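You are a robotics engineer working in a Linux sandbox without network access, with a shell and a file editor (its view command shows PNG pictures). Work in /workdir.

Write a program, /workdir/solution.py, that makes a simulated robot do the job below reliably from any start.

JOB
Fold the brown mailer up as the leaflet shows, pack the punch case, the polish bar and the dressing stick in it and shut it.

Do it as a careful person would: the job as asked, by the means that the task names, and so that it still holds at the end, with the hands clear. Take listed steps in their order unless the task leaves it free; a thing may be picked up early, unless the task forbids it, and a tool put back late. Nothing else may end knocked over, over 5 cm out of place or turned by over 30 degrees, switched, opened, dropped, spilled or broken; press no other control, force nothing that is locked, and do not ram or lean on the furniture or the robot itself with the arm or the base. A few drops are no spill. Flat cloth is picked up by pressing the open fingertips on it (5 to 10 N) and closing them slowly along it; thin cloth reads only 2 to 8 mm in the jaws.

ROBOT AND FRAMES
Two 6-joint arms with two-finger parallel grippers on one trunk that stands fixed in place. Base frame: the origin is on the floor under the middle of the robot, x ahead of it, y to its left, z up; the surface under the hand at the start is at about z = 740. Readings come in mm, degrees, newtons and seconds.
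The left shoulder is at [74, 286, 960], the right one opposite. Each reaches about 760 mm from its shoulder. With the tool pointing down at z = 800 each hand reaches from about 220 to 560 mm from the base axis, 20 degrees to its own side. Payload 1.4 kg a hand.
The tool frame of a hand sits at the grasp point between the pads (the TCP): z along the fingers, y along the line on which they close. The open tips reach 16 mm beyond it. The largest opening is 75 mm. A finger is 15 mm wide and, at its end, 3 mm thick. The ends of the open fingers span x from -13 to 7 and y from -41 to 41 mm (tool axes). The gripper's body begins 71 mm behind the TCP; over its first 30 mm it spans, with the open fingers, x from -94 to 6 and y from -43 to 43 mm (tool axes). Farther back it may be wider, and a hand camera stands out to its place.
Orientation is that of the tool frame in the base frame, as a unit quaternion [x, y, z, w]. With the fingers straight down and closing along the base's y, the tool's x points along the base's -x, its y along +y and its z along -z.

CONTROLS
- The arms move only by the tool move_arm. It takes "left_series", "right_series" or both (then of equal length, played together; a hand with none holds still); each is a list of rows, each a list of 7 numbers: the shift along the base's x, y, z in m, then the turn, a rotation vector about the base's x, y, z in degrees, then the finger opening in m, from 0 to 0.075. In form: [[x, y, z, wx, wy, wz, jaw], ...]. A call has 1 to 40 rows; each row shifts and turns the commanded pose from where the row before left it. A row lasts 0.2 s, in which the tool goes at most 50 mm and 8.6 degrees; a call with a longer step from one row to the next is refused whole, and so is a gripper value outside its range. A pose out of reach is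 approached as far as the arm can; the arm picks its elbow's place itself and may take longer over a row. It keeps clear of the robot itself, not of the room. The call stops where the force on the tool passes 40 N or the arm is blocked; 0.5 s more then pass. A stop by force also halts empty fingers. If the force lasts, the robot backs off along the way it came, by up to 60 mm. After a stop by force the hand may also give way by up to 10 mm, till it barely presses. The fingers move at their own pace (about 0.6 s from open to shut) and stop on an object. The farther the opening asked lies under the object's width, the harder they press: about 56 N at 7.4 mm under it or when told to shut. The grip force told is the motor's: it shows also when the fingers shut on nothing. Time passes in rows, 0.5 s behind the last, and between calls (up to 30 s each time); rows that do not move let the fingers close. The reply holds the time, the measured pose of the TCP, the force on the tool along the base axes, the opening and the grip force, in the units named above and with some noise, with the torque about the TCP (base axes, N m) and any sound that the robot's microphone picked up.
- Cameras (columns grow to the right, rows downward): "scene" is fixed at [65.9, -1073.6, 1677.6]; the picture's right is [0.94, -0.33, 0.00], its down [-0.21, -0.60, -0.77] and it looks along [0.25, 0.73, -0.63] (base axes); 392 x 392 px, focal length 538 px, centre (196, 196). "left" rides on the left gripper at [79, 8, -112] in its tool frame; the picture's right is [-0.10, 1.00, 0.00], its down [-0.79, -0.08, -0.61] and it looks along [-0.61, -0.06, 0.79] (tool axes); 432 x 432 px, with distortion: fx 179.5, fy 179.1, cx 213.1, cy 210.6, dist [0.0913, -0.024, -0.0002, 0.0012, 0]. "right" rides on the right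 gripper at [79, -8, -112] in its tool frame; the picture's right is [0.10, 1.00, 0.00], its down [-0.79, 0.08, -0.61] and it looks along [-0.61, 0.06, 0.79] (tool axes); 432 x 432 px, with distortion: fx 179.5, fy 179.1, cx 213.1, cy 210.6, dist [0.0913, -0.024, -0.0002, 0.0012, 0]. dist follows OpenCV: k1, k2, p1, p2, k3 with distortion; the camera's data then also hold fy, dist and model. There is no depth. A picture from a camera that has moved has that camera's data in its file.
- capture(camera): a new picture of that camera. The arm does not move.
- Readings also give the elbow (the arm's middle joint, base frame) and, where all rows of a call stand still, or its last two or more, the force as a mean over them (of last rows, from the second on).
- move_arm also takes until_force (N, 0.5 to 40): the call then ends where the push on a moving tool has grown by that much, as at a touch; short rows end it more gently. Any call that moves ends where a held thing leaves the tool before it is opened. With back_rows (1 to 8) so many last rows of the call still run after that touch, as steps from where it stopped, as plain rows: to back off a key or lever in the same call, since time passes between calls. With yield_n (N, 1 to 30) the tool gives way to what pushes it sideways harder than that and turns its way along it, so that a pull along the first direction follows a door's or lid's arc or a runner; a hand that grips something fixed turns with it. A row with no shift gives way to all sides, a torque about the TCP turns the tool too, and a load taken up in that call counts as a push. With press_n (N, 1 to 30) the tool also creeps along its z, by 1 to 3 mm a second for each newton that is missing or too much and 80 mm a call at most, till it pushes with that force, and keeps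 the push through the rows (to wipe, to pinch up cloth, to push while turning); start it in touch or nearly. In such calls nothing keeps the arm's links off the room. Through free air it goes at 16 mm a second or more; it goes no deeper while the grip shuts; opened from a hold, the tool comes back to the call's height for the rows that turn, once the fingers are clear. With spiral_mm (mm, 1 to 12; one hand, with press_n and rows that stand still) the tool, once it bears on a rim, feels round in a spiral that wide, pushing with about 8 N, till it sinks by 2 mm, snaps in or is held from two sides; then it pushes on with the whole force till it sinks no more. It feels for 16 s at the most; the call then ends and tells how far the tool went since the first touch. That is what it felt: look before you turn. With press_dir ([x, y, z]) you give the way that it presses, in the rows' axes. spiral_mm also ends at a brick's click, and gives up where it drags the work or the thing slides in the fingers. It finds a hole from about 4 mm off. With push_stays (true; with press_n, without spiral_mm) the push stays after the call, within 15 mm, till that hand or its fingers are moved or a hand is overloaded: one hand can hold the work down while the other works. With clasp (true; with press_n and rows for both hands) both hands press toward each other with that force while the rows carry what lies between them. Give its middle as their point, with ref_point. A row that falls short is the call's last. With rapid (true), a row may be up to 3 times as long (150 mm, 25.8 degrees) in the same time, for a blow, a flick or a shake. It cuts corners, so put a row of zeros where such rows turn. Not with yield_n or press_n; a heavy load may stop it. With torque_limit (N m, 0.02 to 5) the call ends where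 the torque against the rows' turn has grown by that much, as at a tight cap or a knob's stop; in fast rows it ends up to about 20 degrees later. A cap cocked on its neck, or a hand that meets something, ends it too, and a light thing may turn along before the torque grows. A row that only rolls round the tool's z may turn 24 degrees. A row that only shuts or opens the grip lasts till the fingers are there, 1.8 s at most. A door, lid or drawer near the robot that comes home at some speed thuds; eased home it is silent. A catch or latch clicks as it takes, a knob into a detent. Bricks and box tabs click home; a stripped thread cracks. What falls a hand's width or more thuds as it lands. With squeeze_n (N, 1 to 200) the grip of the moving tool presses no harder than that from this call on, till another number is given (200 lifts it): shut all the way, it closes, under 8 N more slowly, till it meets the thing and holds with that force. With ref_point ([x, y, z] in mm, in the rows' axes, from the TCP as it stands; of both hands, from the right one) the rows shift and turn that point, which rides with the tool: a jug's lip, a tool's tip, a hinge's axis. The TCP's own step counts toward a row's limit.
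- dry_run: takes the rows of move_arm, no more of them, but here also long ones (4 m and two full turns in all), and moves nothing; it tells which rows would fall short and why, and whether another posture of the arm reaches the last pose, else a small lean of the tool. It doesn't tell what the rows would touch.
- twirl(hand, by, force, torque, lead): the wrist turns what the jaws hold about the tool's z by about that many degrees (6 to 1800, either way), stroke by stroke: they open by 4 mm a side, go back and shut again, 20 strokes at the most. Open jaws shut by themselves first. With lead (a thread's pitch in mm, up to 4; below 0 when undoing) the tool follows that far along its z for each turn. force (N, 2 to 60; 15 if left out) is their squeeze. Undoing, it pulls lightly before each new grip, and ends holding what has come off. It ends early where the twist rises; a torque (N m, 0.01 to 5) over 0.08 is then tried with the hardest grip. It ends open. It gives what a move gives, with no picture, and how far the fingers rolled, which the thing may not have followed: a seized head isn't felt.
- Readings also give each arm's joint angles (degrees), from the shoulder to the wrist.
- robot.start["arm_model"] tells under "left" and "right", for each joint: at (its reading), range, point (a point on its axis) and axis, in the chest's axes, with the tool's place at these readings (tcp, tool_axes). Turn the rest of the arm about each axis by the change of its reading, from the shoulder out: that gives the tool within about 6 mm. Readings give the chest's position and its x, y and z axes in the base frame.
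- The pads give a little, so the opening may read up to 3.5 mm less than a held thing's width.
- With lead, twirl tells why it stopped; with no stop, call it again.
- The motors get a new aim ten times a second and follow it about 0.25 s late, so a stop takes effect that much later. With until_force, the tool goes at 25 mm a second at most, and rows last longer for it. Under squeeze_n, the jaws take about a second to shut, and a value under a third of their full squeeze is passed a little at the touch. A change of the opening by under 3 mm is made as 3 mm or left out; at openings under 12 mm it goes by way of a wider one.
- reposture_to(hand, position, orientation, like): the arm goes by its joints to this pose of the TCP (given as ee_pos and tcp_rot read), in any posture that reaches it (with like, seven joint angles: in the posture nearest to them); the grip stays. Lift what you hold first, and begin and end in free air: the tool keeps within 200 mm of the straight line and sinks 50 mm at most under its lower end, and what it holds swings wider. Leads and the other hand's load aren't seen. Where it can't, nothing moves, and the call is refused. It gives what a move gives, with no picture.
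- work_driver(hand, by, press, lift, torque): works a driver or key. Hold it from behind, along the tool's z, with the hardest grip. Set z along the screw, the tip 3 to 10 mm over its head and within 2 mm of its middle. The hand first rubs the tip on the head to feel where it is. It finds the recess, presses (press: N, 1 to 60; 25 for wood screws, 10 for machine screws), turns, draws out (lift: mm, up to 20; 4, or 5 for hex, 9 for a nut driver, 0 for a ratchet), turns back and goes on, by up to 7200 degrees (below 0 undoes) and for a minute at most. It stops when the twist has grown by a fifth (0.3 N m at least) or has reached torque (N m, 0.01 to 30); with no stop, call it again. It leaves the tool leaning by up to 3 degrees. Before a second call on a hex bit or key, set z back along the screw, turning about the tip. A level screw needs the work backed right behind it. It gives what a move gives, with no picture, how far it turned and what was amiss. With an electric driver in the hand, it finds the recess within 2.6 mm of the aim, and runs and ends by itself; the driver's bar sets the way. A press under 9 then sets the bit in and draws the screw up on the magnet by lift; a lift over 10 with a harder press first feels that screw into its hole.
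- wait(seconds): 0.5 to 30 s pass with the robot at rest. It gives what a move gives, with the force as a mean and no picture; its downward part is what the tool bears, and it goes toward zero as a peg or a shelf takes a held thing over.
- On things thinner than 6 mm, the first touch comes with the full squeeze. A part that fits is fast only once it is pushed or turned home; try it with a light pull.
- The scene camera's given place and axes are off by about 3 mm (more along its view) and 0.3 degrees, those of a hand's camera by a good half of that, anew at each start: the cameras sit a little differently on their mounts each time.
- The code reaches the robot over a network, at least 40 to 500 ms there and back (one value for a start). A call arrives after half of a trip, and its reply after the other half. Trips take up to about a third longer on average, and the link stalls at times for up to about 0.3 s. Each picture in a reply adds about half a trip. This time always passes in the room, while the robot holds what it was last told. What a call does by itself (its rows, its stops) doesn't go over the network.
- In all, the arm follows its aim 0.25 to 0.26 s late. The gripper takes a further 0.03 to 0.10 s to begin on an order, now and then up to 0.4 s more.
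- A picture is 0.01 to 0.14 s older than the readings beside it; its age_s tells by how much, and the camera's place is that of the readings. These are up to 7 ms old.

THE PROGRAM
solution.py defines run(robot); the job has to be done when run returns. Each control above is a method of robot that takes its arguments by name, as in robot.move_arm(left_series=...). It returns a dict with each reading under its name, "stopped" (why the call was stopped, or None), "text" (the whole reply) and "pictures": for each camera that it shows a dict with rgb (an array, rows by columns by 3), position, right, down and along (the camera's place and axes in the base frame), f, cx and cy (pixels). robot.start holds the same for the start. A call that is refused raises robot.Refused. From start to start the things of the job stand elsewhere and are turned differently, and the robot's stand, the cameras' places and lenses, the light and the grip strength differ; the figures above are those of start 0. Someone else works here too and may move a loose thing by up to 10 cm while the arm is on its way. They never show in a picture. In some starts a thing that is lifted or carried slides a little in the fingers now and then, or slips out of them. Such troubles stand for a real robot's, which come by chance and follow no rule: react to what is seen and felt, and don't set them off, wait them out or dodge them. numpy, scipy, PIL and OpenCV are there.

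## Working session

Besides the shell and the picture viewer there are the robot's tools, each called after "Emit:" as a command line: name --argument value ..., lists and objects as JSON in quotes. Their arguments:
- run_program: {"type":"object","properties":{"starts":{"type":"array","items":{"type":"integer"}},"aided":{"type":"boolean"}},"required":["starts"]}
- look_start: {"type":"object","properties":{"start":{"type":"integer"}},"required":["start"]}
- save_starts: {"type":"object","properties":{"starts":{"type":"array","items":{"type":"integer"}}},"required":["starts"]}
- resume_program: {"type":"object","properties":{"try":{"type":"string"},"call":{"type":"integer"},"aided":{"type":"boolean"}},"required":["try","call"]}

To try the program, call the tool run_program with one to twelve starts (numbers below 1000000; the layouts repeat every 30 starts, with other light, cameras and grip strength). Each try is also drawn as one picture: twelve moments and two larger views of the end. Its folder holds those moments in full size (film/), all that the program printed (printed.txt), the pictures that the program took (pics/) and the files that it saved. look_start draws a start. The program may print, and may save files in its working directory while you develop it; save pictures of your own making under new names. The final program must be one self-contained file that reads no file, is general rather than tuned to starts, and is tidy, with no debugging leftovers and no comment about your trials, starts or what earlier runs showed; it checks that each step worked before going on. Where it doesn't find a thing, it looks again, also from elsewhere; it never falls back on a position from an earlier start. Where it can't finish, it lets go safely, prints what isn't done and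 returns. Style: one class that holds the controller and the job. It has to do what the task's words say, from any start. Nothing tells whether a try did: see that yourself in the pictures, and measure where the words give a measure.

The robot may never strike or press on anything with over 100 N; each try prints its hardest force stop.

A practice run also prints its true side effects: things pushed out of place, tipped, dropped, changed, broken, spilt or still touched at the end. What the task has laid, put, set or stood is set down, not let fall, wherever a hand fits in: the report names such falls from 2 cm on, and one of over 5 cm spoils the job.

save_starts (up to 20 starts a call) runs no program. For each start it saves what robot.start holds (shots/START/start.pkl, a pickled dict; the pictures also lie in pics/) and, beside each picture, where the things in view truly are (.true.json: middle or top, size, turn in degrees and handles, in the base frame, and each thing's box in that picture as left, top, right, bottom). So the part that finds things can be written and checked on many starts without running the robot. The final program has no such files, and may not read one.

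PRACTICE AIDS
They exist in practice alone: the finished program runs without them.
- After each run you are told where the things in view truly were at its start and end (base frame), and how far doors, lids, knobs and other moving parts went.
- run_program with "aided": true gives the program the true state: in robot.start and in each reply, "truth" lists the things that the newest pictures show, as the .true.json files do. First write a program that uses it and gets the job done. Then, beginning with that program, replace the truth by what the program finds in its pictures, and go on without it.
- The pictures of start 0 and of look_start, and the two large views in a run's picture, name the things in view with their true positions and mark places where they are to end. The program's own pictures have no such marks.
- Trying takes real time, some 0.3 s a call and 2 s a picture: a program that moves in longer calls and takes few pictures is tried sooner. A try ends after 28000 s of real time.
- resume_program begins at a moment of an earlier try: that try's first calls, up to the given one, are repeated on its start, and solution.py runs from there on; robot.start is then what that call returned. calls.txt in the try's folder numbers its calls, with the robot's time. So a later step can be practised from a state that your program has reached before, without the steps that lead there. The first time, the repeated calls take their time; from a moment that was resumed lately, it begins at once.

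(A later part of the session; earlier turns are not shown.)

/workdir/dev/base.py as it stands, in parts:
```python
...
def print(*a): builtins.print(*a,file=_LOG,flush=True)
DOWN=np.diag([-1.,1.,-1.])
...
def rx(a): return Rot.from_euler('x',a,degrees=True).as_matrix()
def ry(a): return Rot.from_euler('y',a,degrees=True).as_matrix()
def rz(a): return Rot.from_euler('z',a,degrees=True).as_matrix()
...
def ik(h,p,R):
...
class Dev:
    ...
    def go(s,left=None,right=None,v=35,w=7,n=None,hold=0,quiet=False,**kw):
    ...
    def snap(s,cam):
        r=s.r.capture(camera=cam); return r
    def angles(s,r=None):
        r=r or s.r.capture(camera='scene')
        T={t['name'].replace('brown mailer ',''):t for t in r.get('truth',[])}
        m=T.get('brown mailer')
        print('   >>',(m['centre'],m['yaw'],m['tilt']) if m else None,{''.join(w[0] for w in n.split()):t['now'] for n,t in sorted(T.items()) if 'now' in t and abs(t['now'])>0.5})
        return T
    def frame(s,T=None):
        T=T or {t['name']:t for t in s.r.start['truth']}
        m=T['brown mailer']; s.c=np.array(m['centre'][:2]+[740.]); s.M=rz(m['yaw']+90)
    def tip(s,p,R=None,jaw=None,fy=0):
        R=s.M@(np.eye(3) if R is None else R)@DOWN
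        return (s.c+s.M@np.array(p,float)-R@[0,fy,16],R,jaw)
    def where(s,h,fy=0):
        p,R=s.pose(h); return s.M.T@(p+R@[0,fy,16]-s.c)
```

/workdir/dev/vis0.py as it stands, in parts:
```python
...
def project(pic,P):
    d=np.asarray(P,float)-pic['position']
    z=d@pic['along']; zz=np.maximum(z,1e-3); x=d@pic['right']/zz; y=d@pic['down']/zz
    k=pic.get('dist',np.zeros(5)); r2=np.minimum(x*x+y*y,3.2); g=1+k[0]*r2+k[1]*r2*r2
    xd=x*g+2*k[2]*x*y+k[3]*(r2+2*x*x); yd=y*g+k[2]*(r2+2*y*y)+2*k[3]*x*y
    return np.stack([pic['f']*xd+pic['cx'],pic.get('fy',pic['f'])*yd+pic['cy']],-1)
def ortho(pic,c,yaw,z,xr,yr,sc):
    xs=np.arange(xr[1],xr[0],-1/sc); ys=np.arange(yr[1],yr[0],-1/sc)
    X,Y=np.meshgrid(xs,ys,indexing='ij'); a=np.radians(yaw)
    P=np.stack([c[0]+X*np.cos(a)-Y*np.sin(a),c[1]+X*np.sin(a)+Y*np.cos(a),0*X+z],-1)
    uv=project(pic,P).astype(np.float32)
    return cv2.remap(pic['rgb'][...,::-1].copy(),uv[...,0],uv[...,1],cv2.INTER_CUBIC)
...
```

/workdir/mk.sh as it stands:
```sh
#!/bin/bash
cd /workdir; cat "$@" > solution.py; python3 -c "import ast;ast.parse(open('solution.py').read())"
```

View /workdir/v/a.png

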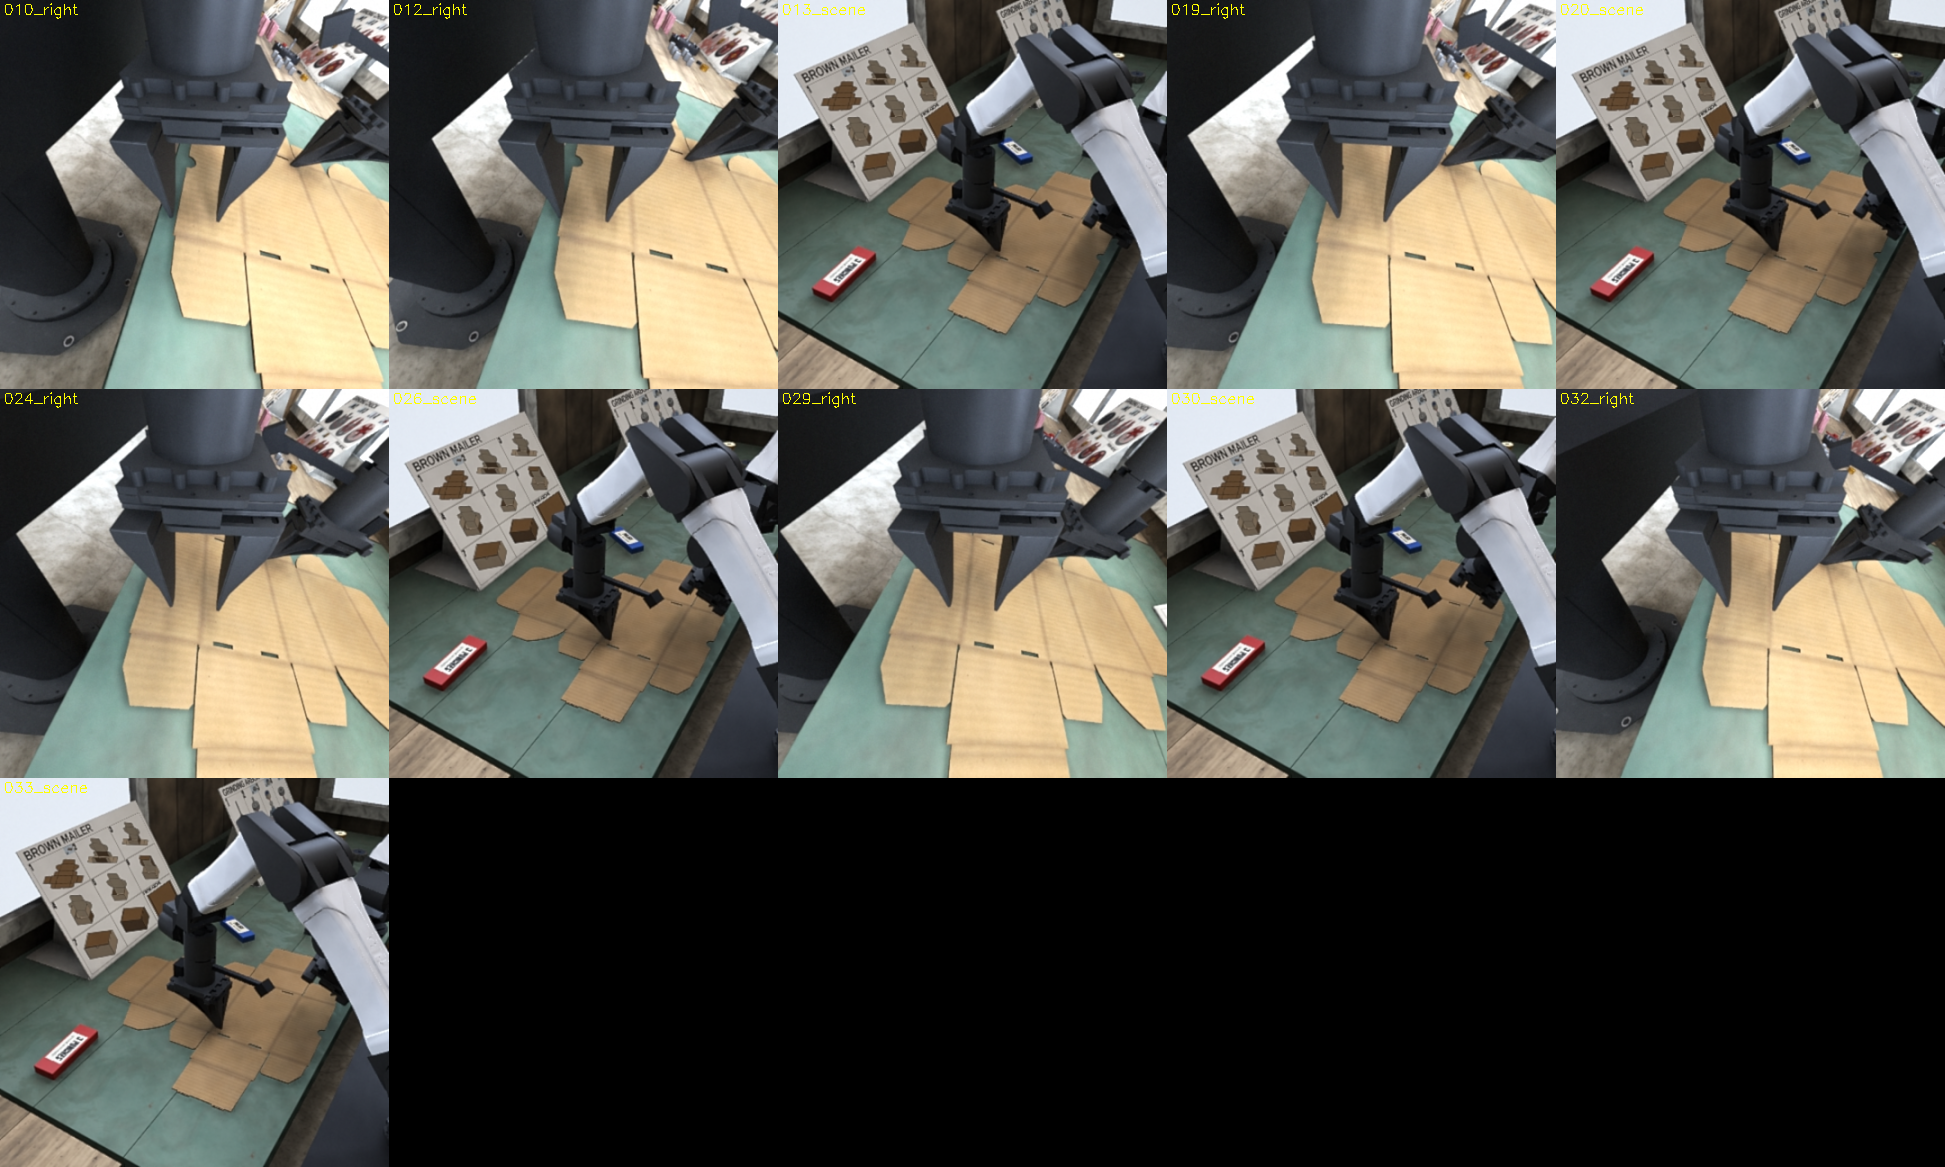

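```bash
cd /workdir; cat > dev/e2.py <<'EOF'
def run(robot):
    d=Dev(robot); d.frame()
    J=50; fy=J/2
    T=lambda p,t=18: d.tip(p,ry(-t)@rz(90),J,fy)
    def A(a,r,off=0,t=18,y=-40):
        a=np.radians(a); return T([-59-r*np.cos(a)-off*np.sin(a),y,1.5+r*np.sin(a)-off*np.cos(a)],t)
    H=lambda z: d.tip([10,0,z],rx(15)@rz(0),70)
    H=lambda z: d.tip([15,-10,z],ry(10)@rz(0),70)
    H=lambda z: d.tip([10,25,z],rx(-25)@rz(90),70)
    print(ik('left',*H(3)[:2]))
    H=lambda z: d.tip([10,20,z],rx(-20)@rz(-90),70)
    print(ik('left',*H(3)[:2]))
    d.go(left=H(120),right=T([-140,-40,120]))
    d.go(left=H(15))
    d.go(left=H(3),v=4)
    d.go(left=(None,None),hold=8,press_n=28,push_stays=True,press_dir=[0,0,-1])
    d.go(right=T([-140,-20,30]),quiet=True)
    d.go(right=T([-140,-20,-4]),v=8,quiet=True); print(d.where('right',fy),d.last['right_force'])
    d.go(right=T([-131+30,-20,-3]),v=4,quiet=True); print(d.where('right',fy),d.last['right_force'])
    d.snap('right'); d.snap('scene')
    for a in (10,20,30,40,50,60):
        d.go(right=A(a,42,-4,y=-20),v=8,quiet=True); print(a,d.where('right',fy),d.last['right_force'])
        d.angles(d.last)
        if a in (20,60): d.snap('right'); d.snap('scene')
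    d.go(right=A(70,60,40),v=8,quiet=True); d.angles(d.last)
    d.snap('right'); d.snap('scene')
EOF
./mk.sh dev/base.py dev/e2.py
```

```text
(no output)
```

Emit:
run_program --starts '[27]' --aided true

```text
start 27: the program ran to its end; ended at 30 s after 22 calls; force stops 1, the hardest at 40 N; side effects: parcel is still touched; picture: runs/009_start27/film.png
truly, at the start (base frame, mm): brown mailer middle [372.0, 45.0, 741.0], turned -89.0 degrees; punch case middle [620.0, 321.0, 748.0], turned 93.0 degrees; brown mailer inside top [376.0, 45.0, 743.0], turned -89.0 degrees; polish bar middle [560.0, -230.0, 748.0], turned 149.0 degrees; dressing stick middle [361.0, -315.0, 748.0], turned -6.0 degrees; brown mailer right inner wall middle [376.0, -169.0, 741.0], turned to 0.0 degrees (shut 90.0, open 0.0); brown mailer right wall top middle [375.0, -130.0, 741.0], turned to 0.0 degrees (shut 90.0, open 0.0); brown mailer right outer wall middle [375.0, -90.0, 741.0], turned to -0.0 degrees (shut 90.0, open 0.0); brown mailer left front ear middle [276.0, 165.0, 741.0], turned to -0.0 degrees (shut 90.0, open 0.0); brown mailer left outer wall middle [370.0, 180.0, 741.0], turned to -0.0 degrees (shut 90.0, open 0.0); brown mailer right back ear middle [469.0, -75.0, 741.0], turned to 0.0 degrees (shut 90.0, open 0.0); brown mailer front wall middle [277.0, 43.0, 741.0], turned to -0.0 degrees (shut 90.0, open 0.0); brown mailer right front ear middle [280.0, -78.0, 741.0], turned to -0.0 degrees (shut 90.0, open 0.0); brown mailer left wall top middle [370.0, 220.0, 741.0], turned to 0.0 degrees (shut 90.0, open 0.0); brown mailer left inner wall middle [369.0, 259.0, 741.0], turned to 0.0 degrees (shut 90.0, open 0.0); brown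 mailer left back ear middle [465.0, 168.0, 741.0], turned to 0.0 degrees (shut 90.0, open 0.0)
truly, at the end (base frame, mm): brown mailer middle [386.0, 44.0, 741.0], turned -85.0 degrees; punch case middle [620.0, 321.0, 748.0], turned 93.0 degrees; brown mailer inside top [390.0, 44.0, 743.0], turned -85.0 degrees; polish bar middle [560.0, -230.0, 748.0], turned 149.0 degrees; dressing stick middle [361.0, -315.0, 748.0], turned -6.0 degrees; brown mailer front wall middle [291.0, 36.0, 742.0], turned to 1.1 degrees (shut 90.0, open 0.0); brown mailer back wall middle [481.0, 51.0, 742.0], turned to 0.0 degrees (shut 90.0, open 0.0); brown mailer right front ear middle [302.0, -85.0, 742.0], turned to 0.0 degrees (shut 90.0, open 0.0); brown mailer left outer wall middle [375.0, 178.0, 742.0], turned to 0.0 degrees (shut 90.0, open 0.0); brown mailer left back ear middle [470.0, 172.0, 742.0], turned to 0.0 degrees (shut 90.0, open 0.0); brown mailer left front ear middle [282.0, 157.0, 742.0], turned to 0.0 degrees (shut 90.0, open 0.0); brown mailer left wall top middle [372.0, 218.0, 742.0], turned to 0.0 degrees (shut 90.0, open 0.0); brown mailer right outer wall middle [397.0, -91.0, 742.0], turned to 0.0 degrees (shut 90.0, open 0.0); brown mailer right back ear middle [489.0, -70.0, 742.0], turned to 0.0 degrees (shut 90.0, open 0.0); brown mailer lid middle [575.0, 59.0, 742.0], turned to -0.0 degrees (shut 90.0, open 0.0); brown mailer right wall top middle [400.0, -131.0, 742.0], turned to -0.0 degrees (shut 90.0, open 0.0)
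truly, parts that move: brown mailer right inner wall turns from 90 (shut) to 0 (open) degrees: 0 at the start, 0 to 0 on the way, 0 at the end; brown mailer right wall top turns from 90 (shut) to 0 (open) degrees: 0 at the start, 0 to 0 on the way, -0 at the end; brown mailer right outer wall turns from 90 (shut) to 0 (open) degrees: -0 at the start, -0 to 0.1 on the way, 0 at the end; brown mailer left front ear turns from 90 (shut) to 0 (open) degrees: -0 at the start, -0 to -0 on the way, 0 at the end; brown mailer left outer wall turns from 90 (shut) to 0 (open) degrees: -0 at the start, -0 to 0.1 on the way, 0 at the end; brown mailer right back ear turns from 90 (shut) to 0 (open) degrees: 0 at the start, 0 to 0 on the way, 0 at the end; brown mailer front wall turns from 90 (shut) to 0 (open) degrees: -0 at the start, -0 to 1.1 on the way, 1.1 at the end; brown mailer right front ear turns from 90 (shut) to 0 (open) degrees: -0 at the start, -0 to -0 on the way, 0 at the end
```

```bash
cd /workdir; cat runs/009*/log.txt;  python3 mont.py 009 '*' s=0.8 k=4 r=4,99
```

```text
[ 19.5  37.7 120.8  12.2  66.7 112.4]
[ 33.6  37.8 107.4  23.1  73.7 -53.7]
t3.5 l tip[  9.7  23.7 119.5] err[-0.4  3.6 -0.4] [0.4 0.1 0.1] F[5.0, -1.9, 0.9] jaw 70.0
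t3.5 r tip[-117.3  -40.5  128.6] err[-0.9 -0.4  0.9] [-0.2  0.3 -0.3] F[-2.3, -5.9, -0.9] jaw 50.0
t5.0 l tip[14.3 19.2 17.6] err[ 4.1 -0.7  2.6] [ 0.1 -0.6  0. ] F[-4.6, 1.4, 1.9] jaw 70.0
t6.4 l tip[13.5 19.1  5.5] err[ 3.3 -0.8  2.5] [ 0.1 -0.6  0. ] F[-0.7, 0.5, 2.2] jaw 70.0
t9.1 l tip[13.2 19.1  2.5] err[ 3.3 -0.6 -0.5] [-0.9  0.6  0.9] F[-6.3, 7.3, 26.2] jaw 70.0
[-138.   -17.3    2. ] [0.7, 2.0, 4.5]
[-132.3  -18.7    1.9] [-7.5, -0.1, 5.4]
   !! ['stops so far: 1, the hardest at 40 N', 'stopped in row 2 (left hand): the force on the tool passed its limit at 40 N (the readings are from after the ']
10 [-133.7  -20.     2.3] [-0.2, -0.7, 0.1]
   >> ([375.0, 44.0, 741.0], -88.0, 0) {}
   !! ['stops so far: 1, the hardest at 40 N']
20 [-98.4 -21.5  15.6] [-0.2, -0.6, -0.4]
   >> ([386.0, 44.0, 741.0], -85.0, 0) {'fw': 1.1}
   !! ['stops so far: 1, the hardest at 40 N']
30 [-93.1 -19.6  22.6] [-2.1, -1.1, -2.0]
   >> ([386.0, 44.0, 741.0], -85.0, 0) {'fw': 1.1}
   !! ['stops so far: 1, the hardest at 40 N']
40 [-93.2 -20.4  25.3] [-2.3, 0.0, -1.4]
   >> ([386.0, 44.0, 741.0], -85.0, 0) {'fw': 1.1}
   !! ['stops so far: 1, the hardest at 40 N']
50 [-93.  -22.   28.8] [-4.2, -1.2, -2.6]
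   >> ([386.0, 44.0, 741.0], -85.0, 0) {'fw': 1.1}
   !! ['stops so far: 1, the hardest at 40 N']
60 [-90.4 -22.9  31.7] [-4.5, -0.8, -2.8]
   >> ([386.0, 44.0, 741.0], -85.0, 0) {'fw': 1.1}
   !! ['stops so far: 1, the hardest at 40 N']
   >> ([386.0, 44.0, 741.0], -85.0, 0) {'fw': 1.1}
runs/009_start27 (692, 1384, 3)
```

View /workdir/v/a.png

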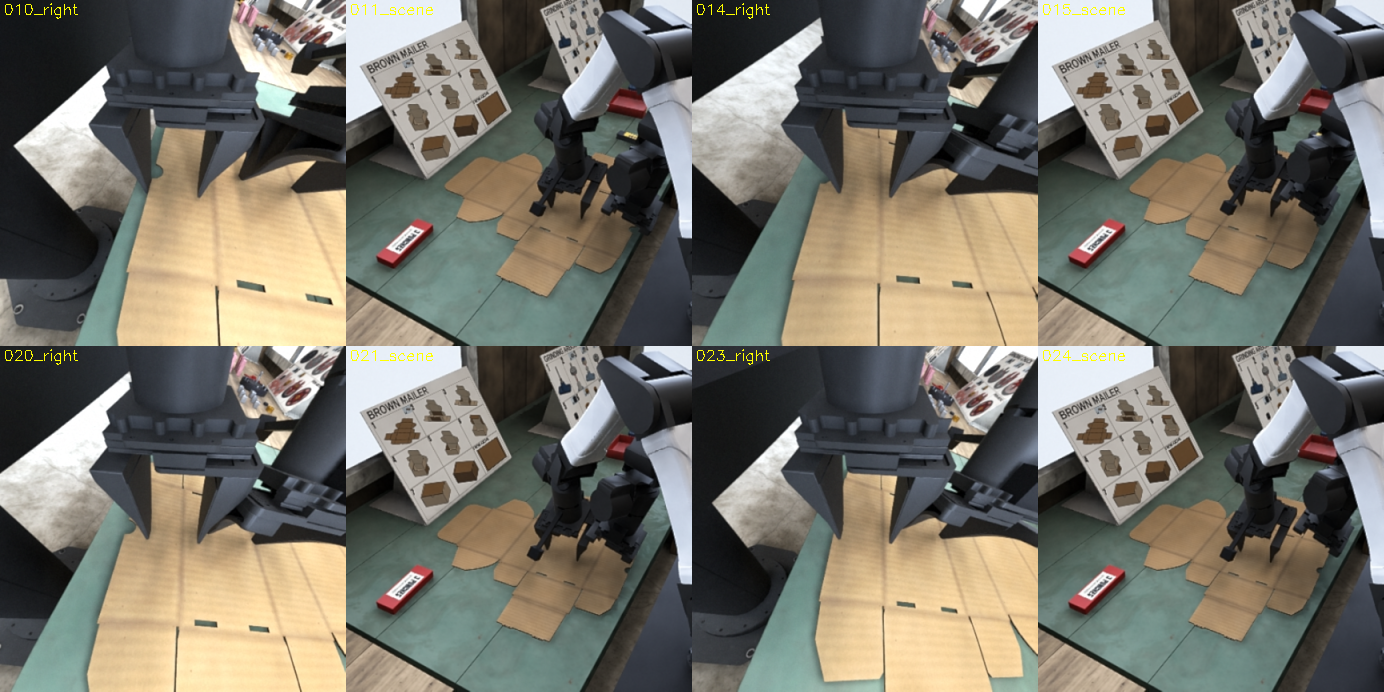

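```bash
cd /workdir; sed -i "s/extra=\[l for l in s.last\['text'\].split('\\\\n') if not l.startswith((/extra=[l for l in s.last['text'].split('\\\\n') if not l.startswith(('stops so far',/" dev/base.py; grep -n "extra=" dev/base.py
cat > dev/e3.py <<'EOF'
def run(robot):
    d=Dev(robot); import pickle; log=[]
    L=([340,130,900],rz(-8)@rx(-75)@DOWN,75); print(ik('left',*L[:2]))
    d.go(left=([330,250,950],DOWN),right=([330,-200,950],DOWN))
    d.go(left=L)
    for roll,j in ((0,75),(90,75),(90,0),(0,0),(-80,0),(-80,75)):
        R=rz(roll)@DOWN
        d.go(right=(np.array([330,-130,830])+44*R[:,0],R,j),hold=4,w=8)
        log.append((roll,j,d.last,d.snap('left'),d.snap('right')))
    pickle.dump(log,open('log.pkl','wb'))
EOF
./mk.sh dev/base.py dev/e3.py
```

```text
53:            extra=[l for l in s.last['text'].split('\n') if not l.startswith(('stops so far','left_','right_','chest','time','left joints','right joints'))]
```

Emit:
run_program --starts '[27]'

```text
start 27: the program ran to its end; ended at 31 s after 20 calls; force stops 0; side effects: none; picture: runs/010_start27/film.png
truly, at the start (base frame, mm): brown mailer middle [372.0, 45.0, 741.0], turned -89.0 degrees; punch case middle [620.0, 321.0, 748.0], turned 93.0 degrees; brown mailer inside top [376.0, 45.0, 743.0], turned -89.0 degrees; polish bar middle [560.0, -230.0, 748.0], turned 149.0 degrees; dressing stick middle [361.0, -315.0, 748.0], turned -6.0 degrees; brown mailer right inner wall middle [376.0, -169.0, 741.0], turned to 0.0 degrees (shut 90.0, open 0.0); brown mailer right wall top middle [375.0, -130.0, 741.0], turned to 0.0 degrees (shut 90.0, open 0.0); brown mailer right outer wall middle [375.0, -90.0, 741.0], turned to -0.0 degrees (shut 90.0, open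 0.0); brown mailer left front ear middle [276.0, 165.0, 741.0], turned to -0.0 degrees (shut 90.0, open 0.0); brown mailer left outer wall middle [370.0, 180.0, 741.0], turned to -0.0 degrees (shut 90.0, open 0.0); brown mailer right back ear middle [469.0, -75.0, 741.0], turned to 0.0 degrees (shut 90.0, open 0.0); brown mailer front wall middle [277.0, 43.0, 741.0], turned to -0.0 degrees (shut 90.0, open 0.0); brown mailer right front ear middle [280.0, -78.0, 741.0], turned to -0.0 degrees (shut 90.0, open 0.0); brown mailer left wall top middle [370.0, 220.0, 741.0], turned to 0.0 degrees (shut 90.0, open 0.0); brown mailer left inner wall middle [369.0, 259.0, 741.0], turned to 0.0 degrees (shut 90.0, open 0.0); brown mailer left back ear middle [465.0, 168.0, 741.0], turned to 0.0 degrees (shut 90.0, open 0.0)
truly, at the end (base frame, mm): brown mailer middle [372.0, 45.0, 741.0], turned -89.0 degrees; punch case middle [620.0, 321.0, 748.0], turned 93.0 degrees; brown mailer inside top [376.0, 45.0, 743.0], turned -89.0 degrees; polish bar middle [560.0, -230.0, 748.0], turned 149.0 degrees; dressing stick middle [361.0, -315.0, 748.0], turned -6.0 degrees; brown mailer right front ear middle [280.0, -78.0, 741.0], turned to -0.0 degrees (shut 90.0, open 0.0); brown mailer right outer wall middle [375.0, -90.0, 741.0], turned to -0.0 degrees (shut 90.0, open 0.0); brown mailer right wall top middle [375.0, -130.0, 741.0], turned to 0.0 degrees (shut 90.0, open 0.0); brown mailer right inner wall middle [376.0, -169.0, 741.0], turned to 0.0 degrees (shut 90.0, open 0.0); brown mailer front wall middle [277.0, 43.0, 741.0], turned to -0.0 degrees (shut 90.0, open 0.0); brown mailer left outer wall middle [370.0, 180.0, 741.0], turned to -0.0 degrees (shut 90.0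, open 0.0); brown mailer right back ear middle [469.0, -75.0, 741.0], turned to 0.0 degrees (shut 90.0, open 0.0); brown mailer left front ear middle [276.0, 165.0, 741.0], turned to -0.0 degrees (shut 90.0, open 0.0); brown mailer left wall top middle [370.0, 220.0, 741.0], turned to 0.0 degrees (shut 90.0, open 0.0); brown mailer left back ear middle [465.0, 168.0, 741.0], turned to 0.0 degrees (shut 90.0, open 0.0); brown mailer left inner wall middle [369.0, 259.0, 741.0], turned to 0.0 degrees (shut 90.0, open 0.0)
truly, parts that move: brown mailer right inner wall turns from 90 (shut) to 0 (open) degrees: 0 at the start, 0 to 0 on the way, 0 at the end; brown mailer right wall top turns from 90 (shut) to 0 (open) degrees: 0 at the start, 0 to 0 on the way, 0 at the end; brown mailer right outer wall turns from 90 (shut) to 0 (open) degrees: -0 at the start, -0 to -0 on the way, -0 at the end; brown mailer left front ear turns from 90 (shut) to 0 (open) degrees: -0 at the start, -0 to -0 on the way, -0 at the end; brown mailer left outer wall turns from 90 (shut) to 0 (open) degrees: -0 at the start, -0 to -0 on the way, -0 at the end; brown mailer right back ear turns from 90 (shut) to 0 (open) degrees: 0 at the start, 0 to 0 on the way, 0 at the end; brown mailer front wall turns from 90 (shut) to 0 (open) degrees: -0 at the start, -0 to -0 on the way, -0 at the end; brown mailer right front ear turns from 90 (shut) to 0 (open) degrees: -0 at the start, -0 to -0 on the way, -0 at the end
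```

```bash
cd /workdir; cat runs/010*/log.txt; python3 -c "
exec(open('dev/vis0.py').read())
L=pickle.load(open('runs/010_start27/log.pkl','rb'))
out=[]
for roll,j,st,pl,pr in L:
    p=np.array(st['right_ee_pos']); R=Rot.from_quat(st['right_tcp_rot']).as_matrix(); pic=pl['pictures']['left']
    sc=1.8; us=np.arange(-170,140,1/sc); zs=np.arange(-330,40,1/sc); Z,U=np.meshgrid(zs,us,indexing='ij')
    T=np.stack([U,0*U,Z],-1) if roll==0 else np.stack([0*U-30,U,Z],-1)
    uv=project(pic,T@R.T+p).astype(np.float32)
    im=cv2.remap(pic['rgb'][...,::-1].copy(),uv[...,0],uv[...,1],cv2.INTER_CUBIC); im=(255*(im/255.)**0.6).astype(np.uint8)
    for u in range(-150,140,50): x=int((u+170)*sc); cv2.line(im,(x,0),(x,999),(0,0,255)); cv2.putText(im,str(u),(x+2,12),0,0.45,(0,255,255))
    for z in range(-300,40,50): y=int((z+330)*sc); cv2.line(im,(0,y),(999,y),(0,0,255)); cv2.putText(im,str(z),(2,y-2),0,0.45,(0,255,255))
    out.append(im)
cv2.imwrite('v/a.png',np.vstack([np.hstack(out[:3]),np.hstack(out[3:])]))
"
```

```text
[  2.8  36.  107.2  55.4  15.8 -19.3]
t1.5 l tip[332.5 249.2 950.6] err[ 2.5 -0.8  0.6] [-0.1  0.1  0. ] F[2.1, -0.6, 1.9] jaw 75.1
t1.5 r tip[ 329.6 -201.   950.1] err[-0.4 -1.   0.1] [0.3 0.3 0. ] F[2.3, 1.0, 0.5] jaw 75.1
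t4.6 l tip[340.1 131.  900.4] err[0.1 1.  0.4] [0.3 0.4 0.4] F[-3.0, -1.1, 2.3] jaw 75.1
t7.2 r tip[ 288.6 -131.2  829.4] err[ 2.6 -1.2 -0.6] [ 0.3  0.  -0.1] F[-4.5, -1.4, 0.1] jaw 75.1
t12.4 r tip[ 329.6 -175.1  828.8] err[-0.4 -1.1 -1.2] [-0.2  0.3 -0.2] F[1.0, 1.3, -0.6] jaw 75.1
t15.9 r tip[ 329.3 -175.6  829.3] err[-0.7 -1.6 -0.7] [-0.1  0.4 -0.2] F[-0.8, 0.1, -0.4] jaw 0.0
t21.1 r tip[ 284.5 -129.8  828.5] err[-1.5  0.2 -1.5] [0.1 0.3 0.6] F[0.6, 0.5, -0.2] jaw 0.0
t26.1 r tip[322.  -87.1 829.6] err[-0.4 -0.4 -0.4] [-0.   0.2 -0. ] F[1.1, -0.3, -0.2] jaw 0.0
t29.6 r tip[322.  -87.1 829.6] err[-0.4 -0.4 -0.4] [-0.   0.2 -0. ] F[1.0, 0.6, -1.4] jaw 74.8
```

View /workdir/v/a.png

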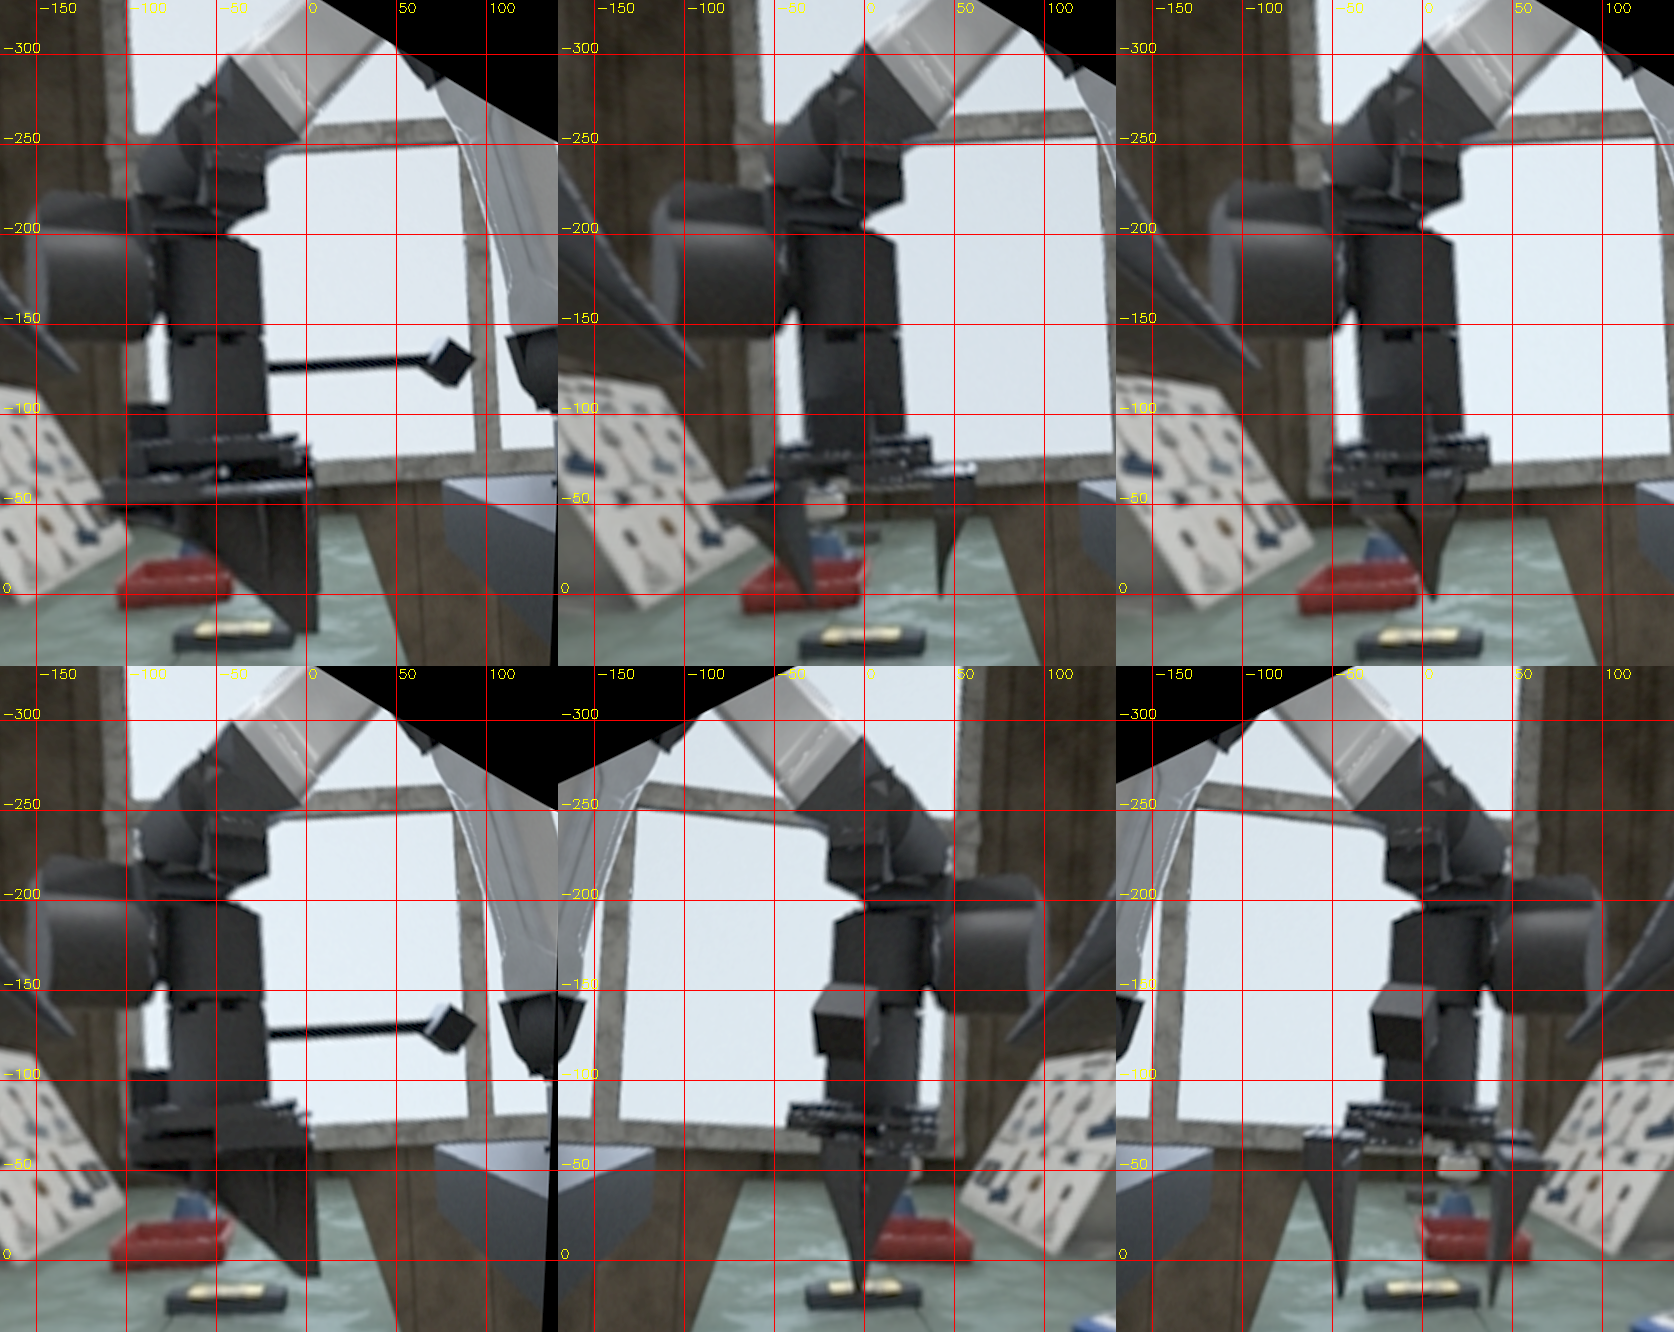

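```bash
cd /workdir
python3 - <<'EOF'
s=open('dev/base.py').read()
s=s.replace("return (s.c+s.M@np.array(p,float)-R@[0,fy,16],R,jaw)","return (s.c+s.M@np.array(p,float)-R@[fx,fy,16],R,jaw)").replace("def tip(s,p,R=None,jaw=None,fy=0):","def tip(s,p,R=None,jaw=None,fy=0,fx=0):")
s=s.replace("def where(s,h,fy=0):","def where(s,h,fy=0,fx=0):").replace("p+R@[0,fy,16]-s.c","p+R@[fx,fy,16]-s.c")
open('dev/base.py','w').write(s)
EOF
cat > dev/e2.py <<'EOF'
def run(robot):
    d=Dev(robot); d.frame()
    J=30; fy=J/2
    Q=lambda t: ry(-t)@rz(90)@rz(15)@ry(-10)
    T=lambda p,t=18,j=J: d.tip(p,Q(t),j,j/2,6)
    print(Q(18)@DOWN)
    def A(a,r,off=0,t=18,y=-45,j=J):
        a=np.radians(a); return T([-59-r*np.cos(a)-off*np.sin(a),y,1.5+r*np.sin(a)-off*np.cos(a)],t,j)
    H=lambda z,x=20: d.tip([x,20,z],rx(-30)@rz(-90),0)
    print(ik('left',*H(3)[:2]),ik('right',*A(0,72)[:2]))
    d.go(left=H(120),right=T([-140,-45,120]))
    d.go(left=H(15))
    d.go(left=H(3),v=4)
    d.go(left=(None,None),hold=8,press_n=20,push_stays=True,press_dir=[0,0,-1])
    W=lambda: print(d.where('right',fy,6),d.last['right_force'],d.where('left'),d.last['left_force'])
    d.go(right=T([-140,-45,30]),quiet=True)
    d.go(right=T([-140,-45,-4]),v=8,quiet=True); W()
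    d.go(right=T([-131+16,-45,-2]),v=4,quiet=True); W()
    d.snap('right'); d.snap('scene')
    for a in (10,20,30,40,50,60):
        d.go(right=A(a,52,-4),v=8,quiet=True); W()
        d.angles(d.last)
        if a in (20,60): d.snap('right'); d.snap('scene')
    d.go(right=A(50,100,0),v=8,quiet=True); d.angles(d.last)
    d.snap('right'); d.snap('scene')
EOF
./mk.sh dev/base.py dev/e2.py
```

```text
(no output)
```

Emit:
run_program --starts '[27]' --aided true

```text
start 27: the program ran to its end; ended at 29 s after 22 calls; force stops 0; side effects: parcel is still touched; picture: runs/011_start27/film.png
truly, at the start (base frame, mm): brown mailer middle [372.0, 45.0, 741.0], turned -89.0 degrees; punch case middle [620.0, 321.0, 748.0], turned 93.0 degrees; brown mailer inside top [376.0, 45.0, 743.0], turned -89.0 degrees; polish bar middle [560.0, -230.0, 748.0], turned 149.0 degrees; dressing stick middle [361.0, -315.0, 748.0], turned -6.0 degrees; brown mailer right inner wall middle [376.0, -169.0, 741.0], turned to 0.0 degrees (shut 90.0, open 0.0); brown mailer right wall top middle [375.0, -130.0, 741.0], turned to 0.0 degrees (shut 90.0, open 0.0); brown mailer right outer wall middle [375.0, -90.0, 741.0], turned to -0.0 degrees (shut 90.0, open 0.0); brown mailer left front ear middle [276.0, 165.0, 741.0], turned to -0.0 degrees (shut 90.0, open 0.0); brown mailer left outer wall middle [370.0, 180.0, 741.0], turned to -0.0 degrees (shut 90.0, open 0.0); brown mailer right back ear middle [469.0, -75.0, 741.0], turned to 0.0 degrees (shut 90.0, open 0.0); brown mailer front wall middle [277.0, 43.0, 741.0], turned to -0.0 degrees (shut 90.0, open 0.0); brown mailer right front ear middle [280.0, -78.0, 741.0], turned to -0.0 degrees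 (shut 90.0, open 0.0); brown mailer left wall top middle [370.0, 220.0, 741.0], turned to 0.0 degrees (shut 90.0, open 0.0); brown mailer left inner wall middle [369.0, 259.0, 741.0], turned to 0.0 degrees (shut 90.0, open 0.0); brown mailer left back ear middle [465.0, 168.0, 741.0], turned to 0.0 degrees (shut 90.0, open 0.0)
truly, at the end (base frame, mm): brown mailer middle [374.0, 44.0, 741.0], turned -89.0 degrees; punch case middle [620.0, 321.0, 748.0], turned 93.0 degrees; brown mailer inside top [378.0, 44.0, 743.0], turned -89.0 degrees; polish bar middle [560.0, -230.0, 748.0], turned 149.0 degrees; dressing stick middle [361.0, -315.0, 748.0], turned -6.0 degrees; brown mailer back wall middle [470.0, 45.0, 741.0], turned to 0.0 degrees (shut 90.0, open 0.0); brown mailer front wall middle [279.0, 42.0, 742.0], turned to 0.0 degrees (shut 90.0, open 0.0); brown mailer left outer wall middle [372.0, 179.0, 742.0], turned to 0.1 degrees (shut 90.0, open 0.0); brown mailer right front ear middle [282.0, -79.0, 742.0], turned to -0.0 degrees (shut 90.0, open 0.0); brown mailer left back ear middle [466.0, 166.0, 742.0], turned to 0.0 degrees (shut 90.0, open 0.0); brown mailer left wall top middle [371.0, 218.0, 742.0], turned to -0.0 degrees (shut 90.0, open 0.0); brown mailer left front ear middle [278.0, 163.0, 742.0], turned to 0.0 degrees (shut 90.0, open 0.0); brown mailer right outer wall middle [376.0, -91.0, 741.0], turned to 0.0 degrees (shut 90.0, open 0.0); brown mailer right back ear middle [470.0, -76.0, 742.0], turned to 0.0 degrees (shut 90.0, open 0.0); brown mailer lid middle [563.0, 47.0, 742.0], turned to -0.0 degrees (shut 90.0, open 0.0); brown mailer left lid wing middle [561.0, 161.0, 741.0], turned to 0.0 degrees (shut 90.0, open 0.0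)
truly, parts that move: brown mailer right inner wall turns from 90 (shut) to 0 (open) degrees: 0 at the start, 0 to 0 on the way, 0 at the end; brown mailer right wall top turns from 90 (shut) to 0 (open) degrees: 0 at the start, 0 to 0 on the way, -0 at the end; brown mailer right outer wall turns from 90 (shut) to 0 (open) degrees: -0 at the start, -0 to -0 on the way, 0 at the end; brown mailer left front ear turns from 90 (shut) to 0 (open) degrees: -0 at the start, -0 to -0 on the way, 0 at the end; brown mailer left outer wall turns from 90 (shut) to 0 (open) degrees: -0 at the start, -0 to 0.1 on the way, 0.1 at the end; brown mailer right back ear turns from 90 (shut) to 0 (open) degrees: 0 at the start, 0 to 0 on the way, 0 at the end; brown mailer front wall turns from 90 (shut) to 0 (open) degrees: -0 at the start, -0 to -0 on the way, 0 at the end; brown mailer right front ear turns from 90 (shut) to 0 (open) degrees: -0 at the start, -0 to -0 on the way, -0 at the end
```

```bash
cd /workdir; cat runs/011*/log.txt;  python3 mont.py 011 '*' s=0.8 k=4 r=4,99
```

```text
[[ 0.3 -0.9  0.3]
 [-1.  -0.3  0.2]
 [-0.1 -0.3 -1. ]]
[ 28.8  36.7 111.8  15.5  64.3 -56.6] [ 67.3  31.7 120.8  12.3  99.9 -41.5]
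t4.0 l tip[ 17.9  21.3 121.2] err[-2.1  1.2  1.2] [0.6 0.1 0.3] F[-2.1, 0.5, 0.5] jaw 0.0
t4.0 r tip[-127.9  -35.   127.5] err[0.1 0.4 2.5] [ 0.2  0.2 -0.6] F[1.8, 4.9, 0.4] jaw 29.9
t5.5 l tip[24.6 19.  17.7] err[ 4.5 -0.9  2.7] [ 0.3 -0.4  0.2] F[-3.4, 0.3, 2.1] jaw 0.0
t7.0 l tip[22.9 19.   4.7] err[ 2.8 -0.9  1.7] [ 0.2 -0.4  0.1] F[-2.5, 1.5, 0.9] jaw 0.0
t9.6 l tip[22.9 17.5  3.1] err[ 3.  -2.1 -0.1] [-1.3  0.7  0.7] F[-5.8, 5.8, 19.6] jaw 0.0
   !! ["right hand out of reach, approached as far as the arm can: row 3 (row 3: the arm would meet the robot's body; "]
   !! ["right hand out of reach, approached as far as the arm can: row 1 (row 1: the arm would meet the robot's body; "]
[-138.7  -41.7   54.6] [0.3, 0.2, 1.1] [23.6 16.9  3. ] [-8.4, 6.5, 21.9]
   !! ["right hand out of reach, approached as far as the arm can: row 6 (row 6: the arm would meet the robot's body; "]
[-132.7  -44.3   38.5] [-0.3, 0.5, 0.3] [23.7 16.8  3. ] [-6.7, 6.3, 21.1]
[-109.7  -47.7   13.2] [-2.2, -4.4, 0.1] [23.7 16.8  3. ] [-6.4, 7.2, 21.0]
   >> ([374.0, 44.0, 741.0], -89.0, 0) {}
[-107.2  -48.3   18.6] [-2.7, -4.0, 0.4] [23.8 16.7  3. ] [-7.6, 6.7, 21.0]
   >> ([374.0, 44.0, 741.0], -89.0, 0) {}
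[-103.2  -48.2   26.8] [0.7, 4.4, -3.3] [23.8 16.7  3. ] [-6.9, 7.0, 21.1]
   >> ([374.0, 44.0, 741.0], -89.0, 0) {}
[-97.9 -48.3  33.2] [-1.0, 0.0, -1.6] [23.9 16.6  3. ] [-7.2, 6.9, 21.1]
   >> ([374.0, 44.0, 741.0], -89.0, 0) {}
[-90.1 -47.7  40.2] [1.7, 2.7, -1.8] [23.9 16.6  3. ] [-7.5, 6.6, 20.2]
   >> ([374.0, 44.0, 741.0], -89.0, 0) {}
[-83.1 -48.4  44.3] [-1.9, -1.2, 1.5] [23.9 16.6  3. ] [-7.2, 7.3, 21.8]
   >> ([374.0, 44.0, 741.0], -89.0, 0) {}
   >> ([374.0, 44.0, 741.0], -89.0, 0) {}
runs/011_start27 (692, 1384, 3)
```

View /workdir/v/a.png

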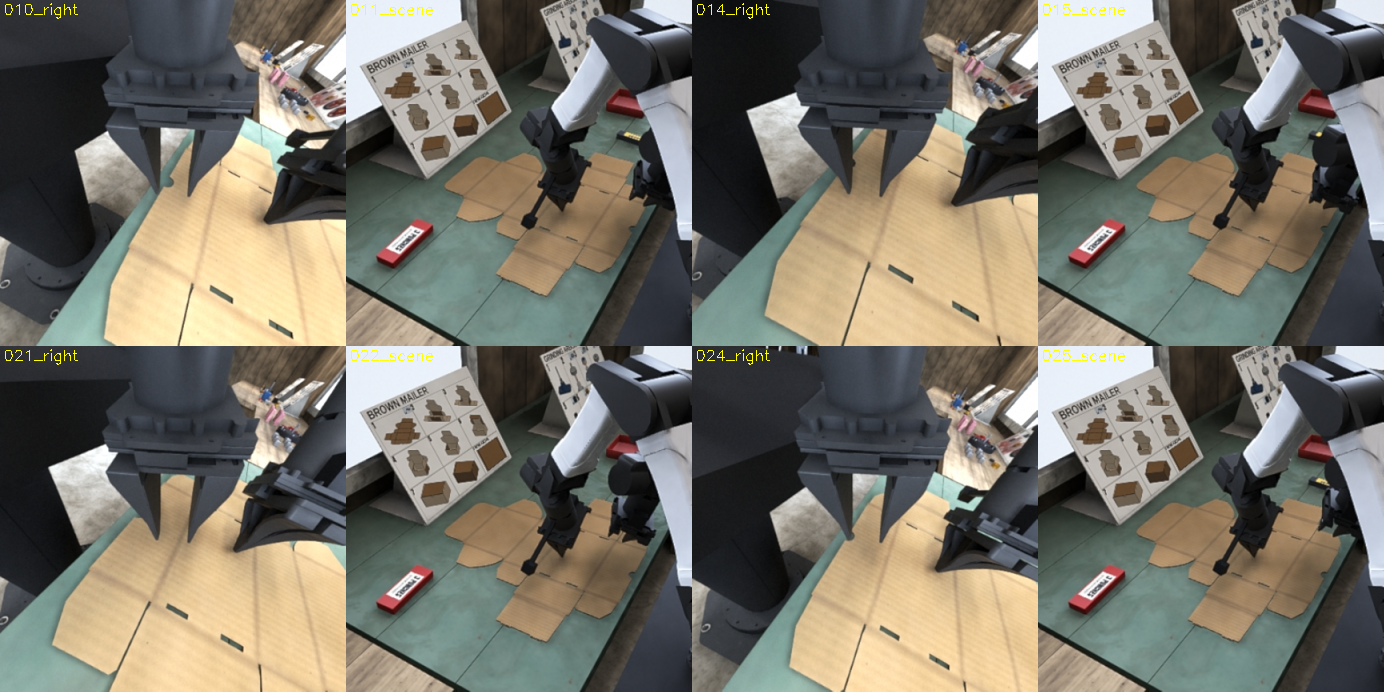

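```bash
cd /workdir; python3 -c "
exec(open('dev/vis0.py').read())
ims=[]
xr,yr,sc=(40,860),(-560,560),0.345
for s in range(30):
    d=pickle.load(open(f'shots/{s}/start.pkl','rb'))
    im=ortho(d['pictures']['scene'],(0,0),0,741,xr,yr,sc); im=(255*(im/255.)**0.7).astype(np.uint8)
    for x in (200,400,600): v=int((xr[1]-x)*sc); cv2.line(im,(0,v),(999,v),(0,0,255))
    u=int(560*sc); cv2.line(im,(u,0),(u,999),(0,0,255)); cv2.putText(im,str(s),(3,20),0,0.7,(0,255,255),2); ims.append(im)
cv2.imwrite('v/a.png',np.vstack([np.hstack(ims[i*5:i*5+5]) for i in range(6)]))
# plate corners by triangulation
def ray(s,uv):
    p=pickle.load(open(f'shots/{s}/start.pkl','rb'))['pictures']['scene']; v=p['along']+p['right']*(uv[0]-196)/p['f']+p['down']*(uv[1]-196)/p['f']; return p['position'],v/np.linalg.norm(v)
def tri(L):
    A=np.zeros((3,3)); b=np.zeros(3)
    for s,uv in L: o,v=ray(s,uv); M=np.eye(3)-np.outer(v,v); A+=M; b+=M@o
    return np.linalg.solve(A,b).round()
print('left front top',tri([(1,(611-392,290)),(10,(193,1140-784)),(15,(207,292)),(12,(1033-784,1109-784)),(29,(1820-1568,1070-784))]))
print('left front bottom',tri([(1,(613-392,314)),(10,(197,1163-784)),(15,(209,314)),(12,(1033-784,1131-784)),(29,(1820-1568,1090-784))]))
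print('right front top',tri([(0,(135,319)),(22,(977-784,717-392)),(3,(1293-1176,309))]))
"
```

```text
left front top [182. 393. 813.]
left front bottom [173. 398. 745.]
right front top [ 146. -441.  895.]
```

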